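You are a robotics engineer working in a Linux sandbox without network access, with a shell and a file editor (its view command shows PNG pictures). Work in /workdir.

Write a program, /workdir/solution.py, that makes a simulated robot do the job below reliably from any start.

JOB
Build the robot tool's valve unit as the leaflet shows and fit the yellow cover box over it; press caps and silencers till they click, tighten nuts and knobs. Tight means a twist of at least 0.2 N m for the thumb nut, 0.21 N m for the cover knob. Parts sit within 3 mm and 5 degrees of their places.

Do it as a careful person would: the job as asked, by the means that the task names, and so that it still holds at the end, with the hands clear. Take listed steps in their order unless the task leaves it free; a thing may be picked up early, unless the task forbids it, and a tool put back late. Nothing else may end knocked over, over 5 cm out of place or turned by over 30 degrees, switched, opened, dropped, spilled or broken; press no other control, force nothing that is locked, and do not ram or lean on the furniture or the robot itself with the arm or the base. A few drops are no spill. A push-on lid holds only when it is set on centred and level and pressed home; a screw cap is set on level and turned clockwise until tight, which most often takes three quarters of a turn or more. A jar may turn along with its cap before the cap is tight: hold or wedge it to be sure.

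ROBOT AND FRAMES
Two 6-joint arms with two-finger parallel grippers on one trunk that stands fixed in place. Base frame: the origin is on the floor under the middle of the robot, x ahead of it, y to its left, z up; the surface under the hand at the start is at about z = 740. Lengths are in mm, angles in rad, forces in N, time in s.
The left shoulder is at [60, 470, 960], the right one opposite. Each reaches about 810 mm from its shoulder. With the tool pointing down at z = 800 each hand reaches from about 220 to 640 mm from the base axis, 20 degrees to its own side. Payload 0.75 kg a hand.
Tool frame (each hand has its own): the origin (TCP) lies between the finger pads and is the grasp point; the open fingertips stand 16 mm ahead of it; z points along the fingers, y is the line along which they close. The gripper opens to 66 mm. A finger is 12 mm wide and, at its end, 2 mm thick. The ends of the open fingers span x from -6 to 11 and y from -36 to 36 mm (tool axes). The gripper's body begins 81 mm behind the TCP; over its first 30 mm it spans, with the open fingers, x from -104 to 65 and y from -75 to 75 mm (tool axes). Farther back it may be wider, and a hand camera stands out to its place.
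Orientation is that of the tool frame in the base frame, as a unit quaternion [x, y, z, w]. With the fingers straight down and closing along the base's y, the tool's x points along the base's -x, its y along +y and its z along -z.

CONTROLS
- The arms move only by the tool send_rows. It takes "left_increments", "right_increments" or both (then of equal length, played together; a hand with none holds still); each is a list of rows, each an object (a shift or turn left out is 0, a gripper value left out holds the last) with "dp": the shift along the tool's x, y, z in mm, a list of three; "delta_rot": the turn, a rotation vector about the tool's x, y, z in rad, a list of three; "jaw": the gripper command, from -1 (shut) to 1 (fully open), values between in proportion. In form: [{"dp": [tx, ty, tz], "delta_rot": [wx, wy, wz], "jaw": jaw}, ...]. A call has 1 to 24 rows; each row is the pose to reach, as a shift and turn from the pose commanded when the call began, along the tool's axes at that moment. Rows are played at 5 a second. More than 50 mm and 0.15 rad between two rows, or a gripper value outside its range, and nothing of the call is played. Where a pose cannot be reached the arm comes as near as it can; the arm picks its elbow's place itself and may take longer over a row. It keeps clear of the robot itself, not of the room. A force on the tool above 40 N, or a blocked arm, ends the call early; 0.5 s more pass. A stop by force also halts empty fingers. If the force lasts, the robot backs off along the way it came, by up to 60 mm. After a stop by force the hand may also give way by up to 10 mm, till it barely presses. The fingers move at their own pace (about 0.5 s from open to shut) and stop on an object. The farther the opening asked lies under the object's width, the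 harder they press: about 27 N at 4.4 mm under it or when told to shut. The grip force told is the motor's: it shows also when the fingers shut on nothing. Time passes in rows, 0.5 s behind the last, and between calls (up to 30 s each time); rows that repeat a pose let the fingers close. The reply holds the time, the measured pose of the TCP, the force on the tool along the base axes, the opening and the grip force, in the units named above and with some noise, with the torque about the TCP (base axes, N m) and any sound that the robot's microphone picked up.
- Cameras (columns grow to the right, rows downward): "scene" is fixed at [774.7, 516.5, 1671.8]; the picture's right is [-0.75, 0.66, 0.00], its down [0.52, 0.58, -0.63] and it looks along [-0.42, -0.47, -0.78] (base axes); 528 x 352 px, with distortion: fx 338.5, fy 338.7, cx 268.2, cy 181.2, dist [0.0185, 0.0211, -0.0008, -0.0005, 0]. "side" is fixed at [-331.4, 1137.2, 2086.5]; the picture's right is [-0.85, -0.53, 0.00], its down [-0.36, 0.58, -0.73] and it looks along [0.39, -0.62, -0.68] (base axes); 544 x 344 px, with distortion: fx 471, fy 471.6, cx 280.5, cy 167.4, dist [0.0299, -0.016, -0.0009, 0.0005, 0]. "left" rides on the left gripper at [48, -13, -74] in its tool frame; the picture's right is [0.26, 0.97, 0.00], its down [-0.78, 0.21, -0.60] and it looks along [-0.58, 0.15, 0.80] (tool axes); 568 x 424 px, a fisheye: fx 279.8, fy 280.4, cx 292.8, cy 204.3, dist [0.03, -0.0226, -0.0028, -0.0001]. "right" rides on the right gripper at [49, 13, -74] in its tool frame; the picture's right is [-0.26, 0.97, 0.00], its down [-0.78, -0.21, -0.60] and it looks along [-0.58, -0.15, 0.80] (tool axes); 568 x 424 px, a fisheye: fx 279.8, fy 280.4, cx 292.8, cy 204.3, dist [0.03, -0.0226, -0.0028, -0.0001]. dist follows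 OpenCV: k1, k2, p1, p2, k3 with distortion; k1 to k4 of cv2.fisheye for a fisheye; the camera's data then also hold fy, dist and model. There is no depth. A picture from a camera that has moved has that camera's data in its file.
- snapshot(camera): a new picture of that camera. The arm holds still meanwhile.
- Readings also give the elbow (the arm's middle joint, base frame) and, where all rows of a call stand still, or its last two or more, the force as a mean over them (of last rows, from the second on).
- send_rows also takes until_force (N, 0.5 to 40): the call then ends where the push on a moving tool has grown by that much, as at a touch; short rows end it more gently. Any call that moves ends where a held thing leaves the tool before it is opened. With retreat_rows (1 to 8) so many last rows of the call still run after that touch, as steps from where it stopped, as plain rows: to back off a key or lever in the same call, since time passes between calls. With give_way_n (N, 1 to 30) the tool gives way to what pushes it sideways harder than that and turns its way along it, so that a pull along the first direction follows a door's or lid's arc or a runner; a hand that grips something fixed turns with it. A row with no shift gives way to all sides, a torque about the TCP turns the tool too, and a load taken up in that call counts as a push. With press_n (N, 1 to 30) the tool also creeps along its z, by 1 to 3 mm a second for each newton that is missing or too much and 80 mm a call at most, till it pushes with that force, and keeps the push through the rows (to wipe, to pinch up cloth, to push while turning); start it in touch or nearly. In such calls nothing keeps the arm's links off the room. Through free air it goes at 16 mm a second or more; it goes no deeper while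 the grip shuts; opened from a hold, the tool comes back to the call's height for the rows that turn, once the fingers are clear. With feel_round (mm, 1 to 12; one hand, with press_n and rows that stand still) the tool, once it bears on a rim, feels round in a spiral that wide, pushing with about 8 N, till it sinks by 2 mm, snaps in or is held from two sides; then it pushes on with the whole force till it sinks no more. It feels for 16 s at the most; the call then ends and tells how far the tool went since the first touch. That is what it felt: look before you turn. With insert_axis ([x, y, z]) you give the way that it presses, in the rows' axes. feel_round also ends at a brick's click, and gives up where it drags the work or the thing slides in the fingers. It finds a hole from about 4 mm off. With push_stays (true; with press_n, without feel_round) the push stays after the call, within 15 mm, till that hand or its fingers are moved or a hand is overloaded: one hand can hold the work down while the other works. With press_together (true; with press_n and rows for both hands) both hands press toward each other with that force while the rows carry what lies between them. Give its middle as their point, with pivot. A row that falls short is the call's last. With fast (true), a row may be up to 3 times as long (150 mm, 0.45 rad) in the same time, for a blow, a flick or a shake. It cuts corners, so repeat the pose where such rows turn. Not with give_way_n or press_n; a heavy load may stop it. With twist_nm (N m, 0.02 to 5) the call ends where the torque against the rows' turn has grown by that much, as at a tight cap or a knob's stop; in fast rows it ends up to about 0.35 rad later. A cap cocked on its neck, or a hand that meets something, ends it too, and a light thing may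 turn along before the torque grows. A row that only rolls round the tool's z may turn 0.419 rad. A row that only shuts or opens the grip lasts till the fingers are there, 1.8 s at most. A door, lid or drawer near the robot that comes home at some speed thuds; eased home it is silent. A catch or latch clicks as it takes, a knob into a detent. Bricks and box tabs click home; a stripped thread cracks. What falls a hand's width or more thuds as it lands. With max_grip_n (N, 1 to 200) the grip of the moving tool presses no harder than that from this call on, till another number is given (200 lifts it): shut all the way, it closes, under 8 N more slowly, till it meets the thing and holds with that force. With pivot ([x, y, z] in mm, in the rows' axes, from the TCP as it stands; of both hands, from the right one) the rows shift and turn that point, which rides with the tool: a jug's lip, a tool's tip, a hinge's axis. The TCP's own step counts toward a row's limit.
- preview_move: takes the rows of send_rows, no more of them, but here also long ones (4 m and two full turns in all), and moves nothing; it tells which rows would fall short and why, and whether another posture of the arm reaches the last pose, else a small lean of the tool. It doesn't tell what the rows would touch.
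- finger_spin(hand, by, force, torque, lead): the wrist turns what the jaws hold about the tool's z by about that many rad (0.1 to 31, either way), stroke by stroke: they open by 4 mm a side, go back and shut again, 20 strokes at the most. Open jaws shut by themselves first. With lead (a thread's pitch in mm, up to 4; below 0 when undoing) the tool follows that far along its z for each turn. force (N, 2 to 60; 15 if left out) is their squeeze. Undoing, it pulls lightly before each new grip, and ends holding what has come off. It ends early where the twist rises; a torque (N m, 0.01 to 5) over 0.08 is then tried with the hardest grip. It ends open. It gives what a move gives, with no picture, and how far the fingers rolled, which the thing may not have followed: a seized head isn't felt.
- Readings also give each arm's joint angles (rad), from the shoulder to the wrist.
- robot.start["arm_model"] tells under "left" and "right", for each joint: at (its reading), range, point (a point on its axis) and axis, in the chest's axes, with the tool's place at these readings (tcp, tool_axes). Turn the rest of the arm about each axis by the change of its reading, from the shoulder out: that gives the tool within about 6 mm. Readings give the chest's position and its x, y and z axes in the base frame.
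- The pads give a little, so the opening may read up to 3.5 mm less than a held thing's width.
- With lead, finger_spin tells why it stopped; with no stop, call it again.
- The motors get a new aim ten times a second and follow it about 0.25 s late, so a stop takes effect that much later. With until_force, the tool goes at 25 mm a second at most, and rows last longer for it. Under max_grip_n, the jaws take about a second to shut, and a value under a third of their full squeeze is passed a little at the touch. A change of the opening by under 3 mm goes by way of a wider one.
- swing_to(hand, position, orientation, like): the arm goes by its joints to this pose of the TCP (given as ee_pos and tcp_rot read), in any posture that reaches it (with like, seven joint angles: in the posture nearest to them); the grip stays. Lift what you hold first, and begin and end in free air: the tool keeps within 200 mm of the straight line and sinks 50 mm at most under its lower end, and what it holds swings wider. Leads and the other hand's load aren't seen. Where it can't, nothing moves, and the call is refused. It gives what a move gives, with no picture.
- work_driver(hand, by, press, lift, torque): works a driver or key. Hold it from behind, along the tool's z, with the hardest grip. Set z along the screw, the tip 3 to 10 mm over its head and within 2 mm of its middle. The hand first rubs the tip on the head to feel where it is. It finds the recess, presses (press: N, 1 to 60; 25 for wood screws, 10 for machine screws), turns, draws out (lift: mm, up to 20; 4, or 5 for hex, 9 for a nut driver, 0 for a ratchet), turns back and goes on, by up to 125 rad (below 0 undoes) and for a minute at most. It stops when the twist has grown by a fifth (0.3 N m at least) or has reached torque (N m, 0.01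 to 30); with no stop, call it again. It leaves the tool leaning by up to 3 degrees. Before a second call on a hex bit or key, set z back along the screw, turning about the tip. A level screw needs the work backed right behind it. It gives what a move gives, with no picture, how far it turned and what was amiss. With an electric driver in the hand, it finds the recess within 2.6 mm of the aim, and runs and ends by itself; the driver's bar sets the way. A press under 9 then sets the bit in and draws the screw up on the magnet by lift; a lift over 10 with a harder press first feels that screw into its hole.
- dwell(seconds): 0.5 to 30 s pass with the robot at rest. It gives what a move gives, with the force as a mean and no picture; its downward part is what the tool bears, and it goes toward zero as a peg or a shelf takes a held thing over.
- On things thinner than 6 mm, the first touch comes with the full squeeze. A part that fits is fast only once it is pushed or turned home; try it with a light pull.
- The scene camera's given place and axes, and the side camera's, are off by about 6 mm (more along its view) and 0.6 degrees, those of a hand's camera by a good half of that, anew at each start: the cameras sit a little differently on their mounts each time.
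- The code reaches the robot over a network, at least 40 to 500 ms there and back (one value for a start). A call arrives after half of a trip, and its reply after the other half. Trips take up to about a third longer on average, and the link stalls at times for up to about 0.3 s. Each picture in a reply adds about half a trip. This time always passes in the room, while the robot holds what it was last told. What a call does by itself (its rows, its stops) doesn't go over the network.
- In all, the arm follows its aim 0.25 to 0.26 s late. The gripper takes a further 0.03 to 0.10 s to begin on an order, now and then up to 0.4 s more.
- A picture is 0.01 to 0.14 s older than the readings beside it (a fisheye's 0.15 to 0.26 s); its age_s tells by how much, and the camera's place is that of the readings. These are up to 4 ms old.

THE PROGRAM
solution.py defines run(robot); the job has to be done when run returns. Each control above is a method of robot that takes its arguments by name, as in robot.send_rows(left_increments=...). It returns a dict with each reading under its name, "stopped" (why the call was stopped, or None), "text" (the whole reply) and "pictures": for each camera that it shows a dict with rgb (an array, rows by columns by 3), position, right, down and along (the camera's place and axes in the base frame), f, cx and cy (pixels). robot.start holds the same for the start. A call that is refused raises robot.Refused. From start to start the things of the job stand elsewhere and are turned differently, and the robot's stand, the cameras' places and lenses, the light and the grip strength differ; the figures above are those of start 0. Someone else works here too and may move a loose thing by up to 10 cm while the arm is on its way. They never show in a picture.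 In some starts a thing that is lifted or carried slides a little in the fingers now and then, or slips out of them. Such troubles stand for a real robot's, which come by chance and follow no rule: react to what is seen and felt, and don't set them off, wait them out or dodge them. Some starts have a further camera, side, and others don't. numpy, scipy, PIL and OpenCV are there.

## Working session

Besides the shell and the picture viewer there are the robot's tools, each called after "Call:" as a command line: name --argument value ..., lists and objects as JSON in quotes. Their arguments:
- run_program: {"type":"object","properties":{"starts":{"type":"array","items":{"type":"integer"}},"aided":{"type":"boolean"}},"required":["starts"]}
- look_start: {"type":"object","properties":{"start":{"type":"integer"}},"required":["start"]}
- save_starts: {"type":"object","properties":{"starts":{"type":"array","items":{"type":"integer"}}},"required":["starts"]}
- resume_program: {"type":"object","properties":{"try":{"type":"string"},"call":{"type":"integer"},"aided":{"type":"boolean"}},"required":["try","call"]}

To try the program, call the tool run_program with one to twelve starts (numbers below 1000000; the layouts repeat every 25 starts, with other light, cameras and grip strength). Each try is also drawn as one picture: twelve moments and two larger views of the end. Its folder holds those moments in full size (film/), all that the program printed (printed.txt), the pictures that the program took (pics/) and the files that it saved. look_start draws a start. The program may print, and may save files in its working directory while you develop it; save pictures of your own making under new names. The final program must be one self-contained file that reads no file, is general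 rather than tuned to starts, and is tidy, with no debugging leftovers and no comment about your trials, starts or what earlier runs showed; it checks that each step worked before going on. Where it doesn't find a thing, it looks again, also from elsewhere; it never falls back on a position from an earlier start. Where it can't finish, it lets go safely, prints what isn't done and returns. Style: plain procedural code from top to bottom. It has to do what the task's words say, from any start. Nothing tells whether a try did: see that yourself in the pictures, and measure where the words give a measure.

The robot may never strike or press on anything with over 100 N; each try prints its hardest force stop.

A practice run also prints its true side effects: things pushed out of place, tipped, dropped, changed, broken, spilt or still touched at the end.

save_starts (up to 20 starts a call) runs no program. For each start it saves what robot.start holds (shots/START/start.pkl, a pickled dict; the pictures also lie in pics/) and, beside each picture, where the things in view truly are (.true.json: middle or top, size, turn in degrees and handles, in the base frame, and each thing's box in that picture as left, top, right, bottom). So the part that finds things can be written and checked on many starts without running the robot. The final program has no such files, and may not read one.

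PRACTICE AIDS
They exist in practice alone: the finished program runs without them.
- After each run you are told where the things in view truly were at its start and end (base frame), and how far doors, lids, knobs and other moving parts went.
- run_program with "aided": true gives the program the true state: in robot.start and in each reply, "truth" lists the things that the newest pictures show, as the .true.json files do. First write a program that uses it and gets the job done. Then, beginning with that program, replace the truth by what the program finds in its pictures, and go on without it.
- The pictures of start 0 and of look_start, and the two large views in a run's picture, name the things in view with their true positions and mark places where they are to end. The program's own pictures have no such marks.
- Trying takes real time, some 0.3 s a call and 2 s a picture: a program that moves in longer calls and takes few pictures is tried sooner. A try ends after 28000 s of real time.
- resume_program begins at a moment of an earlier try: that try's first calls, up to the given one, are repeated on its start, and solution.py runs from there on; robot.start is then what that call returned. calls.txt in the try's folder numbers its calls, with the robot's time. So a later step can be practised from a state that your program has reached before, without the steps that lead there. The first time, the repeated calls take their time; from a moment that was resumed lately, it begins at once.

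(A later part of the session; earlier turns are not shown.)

```bash
cd /workdir; which black ruff yapf autopep8 2>/dev/null; awk 'length>120 && !/# DEV$/ {print FILENAME":"FNR": "$0}' src/[a-j]_*.py | sed 's/^src\///' ; cat src/g_survey.py
```

```text
b_solids.py:72:             bare &= (probes @ other["planes"][:, :3].T + other["planes"][:, 3]).max(1) > 0.4 * (other["mark"] and not piece["mark"])
b_things.py:50:     return (block_model(METAL) + [box((-26.5, -20.9), (y - 0.04, y + 0.04), (12.6, 31.8), BLACK, mark=True) for y in (-10.65, 10.65)]
b_things.py:51:             + [box((-26.54, -26.46), (-10.65, 10.65), (12.6, 31.8), BLACK, mark=True), hole(4, (-26.8, 0, 22), BLUE, Y * np.pi / 2),
b_things.py:59:     return [solid(rim, BLACK), lathe([(7, 0), (7, 7)], BLACK, edged=False), hole(4.2, (0, 0, 18.4)), hole(4.2, (0, 0, 0))]
b_things.py:68:         model += [hole(5.2, (30.3, side * 95, 108.4)), lathe([(5.45, 108.4), (5.45, 134.5)], BLACK, (0, side * 50, 0), sides=10)]
b_things.py:76: BAR_REST = [box((-19, 19), (y - 6, y + 6), (-12, 0.5), METAL) for y in (-51, 51)] + [box((-9, 9), (-45, 45), (-12, -9), WHITE)]
b_things.py:92:     roll turns them all (a rotation vector in degrees). A grip that fits will do for the seat; the others only move the part about.
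b_things.py:107:     return [grip for higher, pad, rolls in ((0, PAD, (-22, -12, 12, 22)), (1, FINGERTIP, (-22, -12, 0, 12, 22))) for roll in rolls
b_things.py:108:             for grip in grips([(0, 0, height + higher)], width, cost=1 + 2 * higher, most=50, pad=pad, roll=roll * X, fits=False)]
b_things.py:114:     every = [grip for roll in range(-42, 43, 14) for grip in grips([(0, 0, 142.5)], 11, (90, 270), pad=HANDLE_PAD, roll=roll * Y)]
b_things.py:115:     return [grip for grip in every if (carry(grip["tool"], hand_points(27)) @ planes[:, :3].T + planes[:, 3]).max(1).min() > 4]
b_things.py:127:     lying = [shifted(fallen, Z * (0.3 - carry(fallen, corners)[:, 2].min())) for fallen in (pose(turn=turn * DEG) for turn in (*falls, *tumbles))]
b_things.py:147:     1, grips([(0, 0, 30), (-12, 0, 30), (12, 0, 30)], 22, (0, 180)) + grips([(0, 0, 27), (0, 0, 31)], 54, (90, 270), 0.2, 120)
b_things.py:148:     + grips([(STEM, 0, 54)], 8.6, range(0, 360, 30), 2, fits=False) + overturned_grips(22, 54, (90, 270)) + overturned_grips(22, 22, (0, 180))
b_things.py:150:     [(-0.6, y, DECK - 8) for y in (48, 16, -48)], 8, falls=[90 * X, -90 * X, 70 * X, -70 * X], tumbles=[turn * Y for turn in (90, -90, 46, -46, -138)])
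b_things.py:159:     2, grips([(0, y, 7) for y in (0, -16, 16)], 18, (90,), most=45), [(-16.6, 0, VALVE_TOP)], 92.4 - VALVE_TOP, raised=12)
b_things.py:165:     [(-16.6, y, VALVE_TOP + 8) for y in (76, -76)], 92.4 - VALVE_TOP - 8, "screw", tumbles=[90 * Y, 45 * Y, 180 * Y], thread=(6.1, 1.0))
b_things.py:170:     24, grips([(0, 0, 15), (0, 0, 19)], 26, most=120) + grips([(0, 0, 12)], 24, (0, 180), 2, 0, roll=90 * X, fits=False),
d_vision.py:50:         density[:, paint] += weight / np.prod(spread) * (1 + (((COLOUR_GRID - middle) / spread) ** 2).sum(1) / 5) ** -4 / 14
d_vision.py:70:     return np.stack([np.log(mean + 0.05)] + [np.arcsinh(20 * (tint - green) / (mean + 0.3)) for tint in (red, blue)], -1)
d_vision.py:97:     return view["cell"][tuple(np.clip(pixels[..., 1 - k] + 0.5, 0, view["cell"].shape[k] - 1).astype(int) for k in (0, 1))]
d_vision.py:164:     profile = sum(cv2.remap(rgb, (line + k * beside).astype(np.float32), None, cv2.INTER_LINEAR) for k in (-1, 0, 1)) / 3
d_vision.py:212:         result = dict(pose=frame, share=float(found @ worth / worth.sum()), count=int(found.sum()), edge_count=len(found),
e_arm.py:13: ERROR_SPREAD = np.array([1.0 * DEG] * 3 + [2.5 * DEG] * 3 + [2.0, 2.0, 3.0] + [0.35 * DEG] * 3 + [4.5, 2.5, 1.2] + [0.3 * DEG] * 2)
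e_arm.py:92:         joints, seen, weight = (np.array([sight[key] for sight in arm["sights"]]) for key in ("joints", "seen", "weight"))
e_arm.py:103:     values = np.concatenate([job["left"]["errors"], job["right"]["errors"], job["fixture"][:2, 3], turn_of(job["fixture"])[2:]])
e_arm.py:166:     """Frees an elbow that has gone through straight, from where the hand cannot be drawn in: up, round to the front, and in."""
e_arm.py:171:             reply = job["robot"].swing_to(hand=arm["hand"], position=goal[:3, 3].tolist(), like=np.insert(command, 2, 0).tolist(),
e_arm.py:180:     rows = [dict(dp=step[:3, 3].tolist(), delta_rot=turn_of(step).tolist(), jaw=2 * arm["opening"] / OPEN - 1) for step in steps]
e_arm.py:226:         commands += rows_between(hand, commands[-1], bent + side * joint_play(joints), 0.38 if options.get("fast") else 0.135)
e_arm.py:239:         arm["command"] = arm["command"] - arm["unsure"] * np.clip(goals[-1] - arm["joints"], -0.06, 0.06) * (abs(side) > 0.9)
e_arm.py:256:     return [shifted(turned(start, share * turn, start[:3, 3]), share * shift) for share in np.arange(1, count + 1) / count]
e_arm.py:260:     """The pose drawn in or pushed out as far as it takes to be reached; the elbow keeps a wider margin than the other joints."""
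e_arm.py:277:     view.update(joints=arm["joints"], hand=arm["hand"], width=arm["width"], other_joints=job[other_hand(arm["hand"])]["joints"])
f_plan.py:12:     return scene + [(part["kind"]["model"], part["pose"]) for part in job["parts"] if not any(part is one for one in without)]
f_plan.py:39:     row, column = (np.clip(points[:, k] - float(MAP_LOW[k] - 0.5), 0, MAP_SHAPE[k] - 1).astype(np.int32) for k in (0, 1))
f_plan.py:58:         found.append(room(heights, np.concatenate([hand] + [np.float32(forearm[some] + step[:, None]) for step in around], 2)))
f_plan.py:66:         opening, load = arm["width"], carry(held["in_hand"], np.concatenate([held["kind"]["skin"]["points"], held["kind"]["corners"]]))
f_plan.py:70:         high = [within_reach(arm, shifted(end, Z * (level - end[2, 3]))) if level > end[2, 3] + 8 else end for end in (start, goal)]
f_plan.py:86:     return [(UPPER_LIMB, pose(shoulder, upper)), (LOWER_LIMB, pose(shoulder + upper @ UPPER_ARM, upper @ about(1, joints[2]))),
f_plan.py:97:     """Takes the tool to a pose over the top of everything, the other arm out of the way; returns whether it got there."""
f_plan.py:144:     allowed = [[grip["fits"] or not fitting] for grip in kind["grips"]] & (free > 0.03 * fitting) & (askew < 0.7) & (lean < 68 * DEG)
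f_plan.py:146:     costs += 3 * askew + 8 * np.maximum(0.15 - free, 0) + 4 * (free < 0.03) + (3 + kind["weight"]) * np.maximum(0.9 + 0.07 * kind["weight"] - joints[..., 2], 0)
f_plan.py:224:         kind = dict(kind, grips=kind["grips"] + [dict(tool=inverse(part["in_hand"]), width=part["width"], cost=0.0, fits=True)])
f_plan.py:232:     if aside or regrips and (taking + carrying_costs(kind, source, ends)).min() > taking.min() + ends[0]["cost"].min() + REGRIP_COST + 1:
f_plan.py:236:         steps = np.array([(end["cost"] + own + carrying_costs(kind, end, ends)).min((1, 2)) for end in ends]) + REGRIP_COST
f_plan.py:250:     return dict(cost=total.min(), arm=job[HANDS[hand]], part=part, grip=inverse(held), width=kind["grips"][grip]["width"],
f_plan.py:251:                 origin=part["pose"], final=end == 0, opening=source["opening"][hand, grip], seat=ends[end]["tool"][hand, grip] @ held,
f_plan.py:252:                 release=ends[end]["opening"][hand, grip], stroke=ends[end]["stroke"][hand, grip], halts=[ends[k]["frame"] for k in halts],
f_plan.py:258:     """The cheapest move towards a seat among the loose parts of a kind, or None. One that lies on the seat comes first."""
f_plan.py:260:     parts = [part for part in parts if length((middle_of(part) - carry(job["fixture"] @ seat, kind["middle"]))[:2]) < 20] or parts
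f_plan.py:271:     return (grips_at(job, height_map(scene), kind, part["pose"])["cost"] + [grip["cost"] for grip in kind["grips"]]).min()
f_plan.py:289:     """A move that takes a later part out of this step's way, or from where this step's parts would bar the way to it; else None."""
f_plan.py:293:         move = best_move(dict(job, parts=[part for part in job["parts"] if part["kind"] is not KNOB]), kind, kind["seats"][0])
f_plan.py:296:         if (length((part["pose"] - job["fixture"])[:2, 3]) < 270 or halts) and not any(part is each for each in cleared):
f_plan.py:299:             if barred or room(height_map(halts), carry(part["pose"], part["kind"]["corners"] + 30 * Z).T[None])[0] < MARGINS[-1]:
g_survey.py:74:     for yaw, tilt, distance in ((0, -8, 370), (20, 0, 320), (90, -5, 290), (100, 20, 300), (20, 30, 320), (-60, 15, 290)):
h_find.py:54:     """For points in the room: their colour cells, the odds of what was expected there, and how many pixels a square mm takes."""
h_find.py:58:     return cells, ODDS[cells, view["paint"][coarse]], (square < (view["depth"][coarse] + 3) ** 2) * view["focal"][0] ** 2 / square
h_find.py:69:         cells, expected, scale = sample(view, surface["points"][front] @ frames[:, :3, :3].transpose(0, 2, 1) + frames[:, None, :3, 3])
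h_find.py:87:     return frames - np.multiply.outer((points[..., 2] - ground_under(ground, points)).min(1), np.outer((0, 0, 1, 0), (0, 0, 0, 1)))
h_find.py:91:     """Shifts a pose and turns it about some axes, by ever finer steps, to where the evidence is best. On a ground it tends to lie low."""
h_find.py:94:     moves = np.array([(x, y, 0, 0, 0, 0) for x in (0, -1, 1) for y in (0, -1, 1)] + [(0, 0, 0, *(sign * axis / reach)) for axis in axes for sign in (1, -1)])
h_find.py:97:             frames = np.array([shifted(turned(frame, move[3:], carry(frame, centre)), move[:3]) for move in moves * step])
h_find.py:108:     """The poses on the table, or on a ground above it, at which all pictures show a kind's paints instead of what was expected."""
h_find.py:113:     points = np.dstack([grid, middle[2] + (np.full(grid.shape[:2], TABLE_Z) if ground is None else ground_under(ground, grid))])
h_find.py:127:     merits = np.array([cv2.filter2D(total / (area + 0.3), -1, each / each.sum(), borderType=cv2.BORDER_CONSTANT) for each in prints])
h_find.py:180:     """A part with its pose made finer by the edges that several views show, the share of them that were found, and each view's fit."""
h_find.py:182:     fits = [fit(view, part["kind"]["model"], frame, [own_fingers(job, view)] + scene_of(job), prior, (7, 3.5, 2)) for view in views]
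h_find.py:187:             weights, pull = weights + weight, pull + weight @ gaps(inverse(prior["frame"]) @ found["pose"] @ inverse(frame) @ prior["frame"])
h_find.py:190:                 share=np.average([found["share"] for found in fits], weights=[found["edge_count"] + 0.1 for found in fits]))
h_find.py:242:     return [find for rank, find in enumerate(finds) if all(length(middle_of(find) - middle_of(each)) > 30 for each in finds[:rank])]
h_find.py:246:     """How a roughly found part lies, from close views: flat on one of its sides, leaning on something, or on the seat it was meant for."""
h_find.py:262:     finds = [polished(job, views, dict(kind=kind, pose=frame, uneven=uneven, placed=False)) for frame, uneven in guesses]
h_find.py:289:     fits = [fit(view, ROBOT_BASE[:1], np.eye(4), [own_fingers(job, view)], leeway(np.eye(4), (8, 0.01, 0.01), 1e-4), (14, 7, 3, 2))
h_find.py:291:     job["others"] = [(ROBOT_BASE, pose(X * np.median([each["pose"][0, 3] for each in fits if each["share"] > 0.6 and each["count"] > 30] or [0])))]
h_find.py:295:         found = climb(views, upward(skin(model, spacing), np.eye(4)), job["fixture"] @ pose(offset), (24, 12, 6, 3, 1.5))
i_handle.py:16:     found = max((fit_part(job, view, part, prior, reach, start) for start in starts for reach in (6, 24)), key=lambda each: each["share"])
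i_handle.py:61:     if found["share"] > 0.45 and length(sure[:3]) < 2.5 and length(sure[3:5] if part["kind"]["round"] else sure[3:]) < 4 * DEG:
i_handle.py:114:     A part that does not show where it was is struck from the job, unless a search has just confirmed it there: glare can hide it.
i_handle.py:164:     path = [shifted(turned(centre, Z * 0.4 * DEG * radius * np.sin(1.5 * k), seat[:3, 3]), radius * np.array([np.cos(0.6 * k), np.sin(0.6 * k), 0]))
i_handle.py:170:     """Lowers the held part from right above its seat all the way; returns whether it got there, or clicked if it should."""
i_handle.py:308:                       for yaw in (0, 15, -15, 30, -30, 50, -50) for tilt in (45, 35, 55) for distance in (340, 380, 300, 430)])
i_handle.py:345:     if not np.isfinite(move["cost"]) or not travel(job, arm, shifted(goal, Z * (kind["approach"] if move["final"] else 26))):
i_handle.py:370:     """Takes whatever the fingers still hold, however it hangs, back to where it came from, and lowers it till it touches."""
i_handle.py:377:         play(job, arm, straight(tool_of(arm), shifted(tool_of(arm), Z * (taken - tool_of(arm))[2, 3]), 5), until_force=12)
i_handle.py:411:     """Takes a part and sets it down; where it does not go in, it is set aside, and where it is lost, it is looked for."""
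i_handle.py:430:     """Brings a part of a kind to a seat, by way of the table where it needs a new grip; returns whether it is fitted."""
j_run.py:42:     return kind["fixing"] != "screw" or all(part["tight"] or tighten(job, part) or tighten(job, part) for part in fitted(job, kind))
j_run.py:48:     job = dict(robot=robot, fixture_guess=guess, fixture=fixture, parts=[], clicked=False, others=[(ROBOT_BASE, np.eye(4)), (UNEXPLORED, fixture)],

# ------------------------------------------------------------------ finding the fixture

FIXTURE_CENTRE = pose((0, 0, 45))


def guess_fixture(pictures):
    """The fixture's rough place, from where any of the cameras sees blue on the table."""
    grid = np.moveaxis(np.mgrid[200:700:4, -450:450:4, 760:761], 0, -1)[:, :, 0].astype(float)
    seen = np.zeros(grid.shape[:2], np.float32)
    for picture in pictures:
        pixels = project(lens(picture, camera_pose(picture)), grid).astype(np.float32)
        red, green, blue = np.moveaxis(cv2.remap(picture["rgb"], pixels, None, cv2.INTER_LINEAR).astype(float), -1, 0)
        seen[(blue > 1.25 * red) & (blue > 1.1 * green) & (blue > 40)] = 1
    share = cv2.blur(seen, (67, 51), borderType=cv2.BORDER_CONSTANT)
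    return grid[share >= 0.97 * share.max()].mean(0)


def fit_roughly(view, model, frame, around, centre, prior, reach):
    """Like fit, for a model that may lie many pixels off."""
    shift, _ = best_shift(view, model, frame, around, reach)
    pixel = project(view, carry(frame, centre))
    aimed = turned(frame, np.cross(rays(view, pixel), rays(view, pixel + shift)), view["pose"][:3, 3])
    return fit(view, model, aimed, around, prior, (12, 7, 3.5, 2), frame)


def sight_fingers(job, view):
    """Learns how the camera sits on the hand from the fingers' outlines."""
    arm = job[view["hand"]]
    model, tool = own_fingers(job, view)
    centre = pose(carry(inverse(tool), view["pose"][:3, 3]))
    prior = leeway(tool @ centre, 4.0, 0.5 * DEG)
    best = dict(share=0.0)
    for start in itertools.product((0, -3, 3), (0,), (0, -3, 3)):
        found = fit_roughly(view, model, tool @ pose(start), [], (0, 0, -15), prior, 24)
        best = max(best, found, key=lambda each: each["share"])
        if best["share"] > 0.75:
            break
    say("fingers", best["share"], best["count"], gaps(inverse(tool @ centre) @ best["pose"] @ centre))  # DEV
    if best["share"] > 0.6:
        arm["finger_sights"].append(sighting(best, view, centre, (0.5, 0.15 * DEG)))


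def sight_fixture(job, view):
    """Adds the fixture, as this picture shows it, to the calibration; returns whether it was found."""
    arm = job[view["hand"]]
    found = fit_roughly(view, FIXTURE, job["fixture"], [own_fingers(job, view)], (0, 0, 30),
                        leeway(job["fixture"] @ FIXTURE_CENTRE, 25, 4 * DEG), 21 if arm["sights"] else 54)
    say("fixture", found["share"], found["count"], gaps(inverse(job["fixture"] @ FIXTURE_CENTRE) @ found["pose"] @ FIXTURE_CENTRE) / [1, 1, 1, DEG, DEG, DEG])  # DEV
    if found["share"] < 0.55 or found["count"] < 200:
        return False
    arm["sights"].append(sighting(found, view, FIXTURE_CENTRE, (0.25, 0.05 * DEG)))
    calibrate(job)
    return True


def aimed_at(arm, target, distance, yaw, tilt, slant=0.3):
    """The tool pose that shows a point at a distance, slant rad from the tool's z, in the clear above the fingers."""
    turn = tool_pose((0, 0, 0), yaw, tilt)
    eye = arm["mount"][:3, 3]
    way = Z * np.cos(slant) - unit(eye * (1, 1, 0)) * np.sin(slant)
    return shifted(turn, target - carry(turn, eye + distance * way))


def bearing(arm, point):
    """The direction from the shoulder to a point."""
    out = point - SHOULDER[arm["hand"]]
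    return np.arctan2(out[1], out[0])


def calibration_tour(job, arm):
    """Looks at the fixture from several sides, since only that shows the offsets of the joints."""
    views = []
    for yaw, tilt, distance in ((0, -8, 370), (20, 0, 320), (90, -5, 290), (100, 20, 300), (20, 30, 320), (-60, 15, 290)):
        middle = carry(job["fixture"], (0, 0, 40))
        goal = aimed_at(arm, middle, distance, bearing(arm, middle) + SIDE[arm["hand"]] * yaw * DEG, tilt * DEG, 0.27)
        if travel(job, arm, within_reach(arm, goal, 0.06)):
            views.append(look(job, arm))
            if len(arm["finger_sights"]) < 2:
                sight_fingers(job, views[-1])
            sight_fixture(job, views[-1])
    return views


SURVEY = dict(left=((110, 190), (110, 460), (-40, 520), (-40, 280), (-190, 150), (-190, 420)),
              right=((110, -110), (90, -350), (-190, -350), (-190, -100)))


def survey_tour(job, arm, yaw=0.0):
    """Pictures of this arm's half of the table."""
    views = []
    for offset in SURVEY[arm["hand"]]:
        x, y = np.maximum(job["fixture"][:2, 3] + offset, (235, -np.inf))
        if travel(job, arm, within_reach(arm, tool_pose((x, y, 1010), yaw)), OPEN):
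            views.append(look(job, arm))
            if not job["parts"] and in_picture(views[-1], project(views[-1], job["fixture"][:3, 3]), 20):
                sight_fixture(job, views[-1])
    return views


def survey_again(job, turn):
    """Pictures of the whole table, with the hands turned aside."""
    return [view for hand in HANDS for view in survey_tour(job, job[hand], -SIDE[hand] * turn)]


def views_round(job, place, distance):
    """Pictures of a place from up to three sides, taken by the nearer arm."""
    arm = job[min(HANDS, key=lambda hand: length(place - SHOULDER[hand]))]
    heights, views = height_map(scene_of(job)), []
    for yaw in (0, -45, 45):
        goals = [aimed_at(arm, place, farther * distance, bearing(arm, place) + yaw * DEG, tilt * DEG)
                 for farther in (1, 1.25, 1.6) for tilt in (8, 20, -8, 35, -25, 50)]
        goals = np.array(goals + [within_reach(arm, goal, 0.06) for goal in goals[::6]])
        goals = goals[(slack(arm, goals) > 0.05) & (hand_room(arm, heights, goals, OPEN) == MARGINS[-1])]
        if any(travel(job, arm, goal, OPEN) for goal in goals[:2]):
            views.append(look(job, arm))
    return views


def placed_anew(job, views):
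    """The views with their cameras where the latest calibration puts them."""
    for view in views:
        arm = job[view["hand"]]
        view.update(pose=tool_of(arm, view["joints"]) @ mount_of(arm), span=table_span(job))
    return views
```

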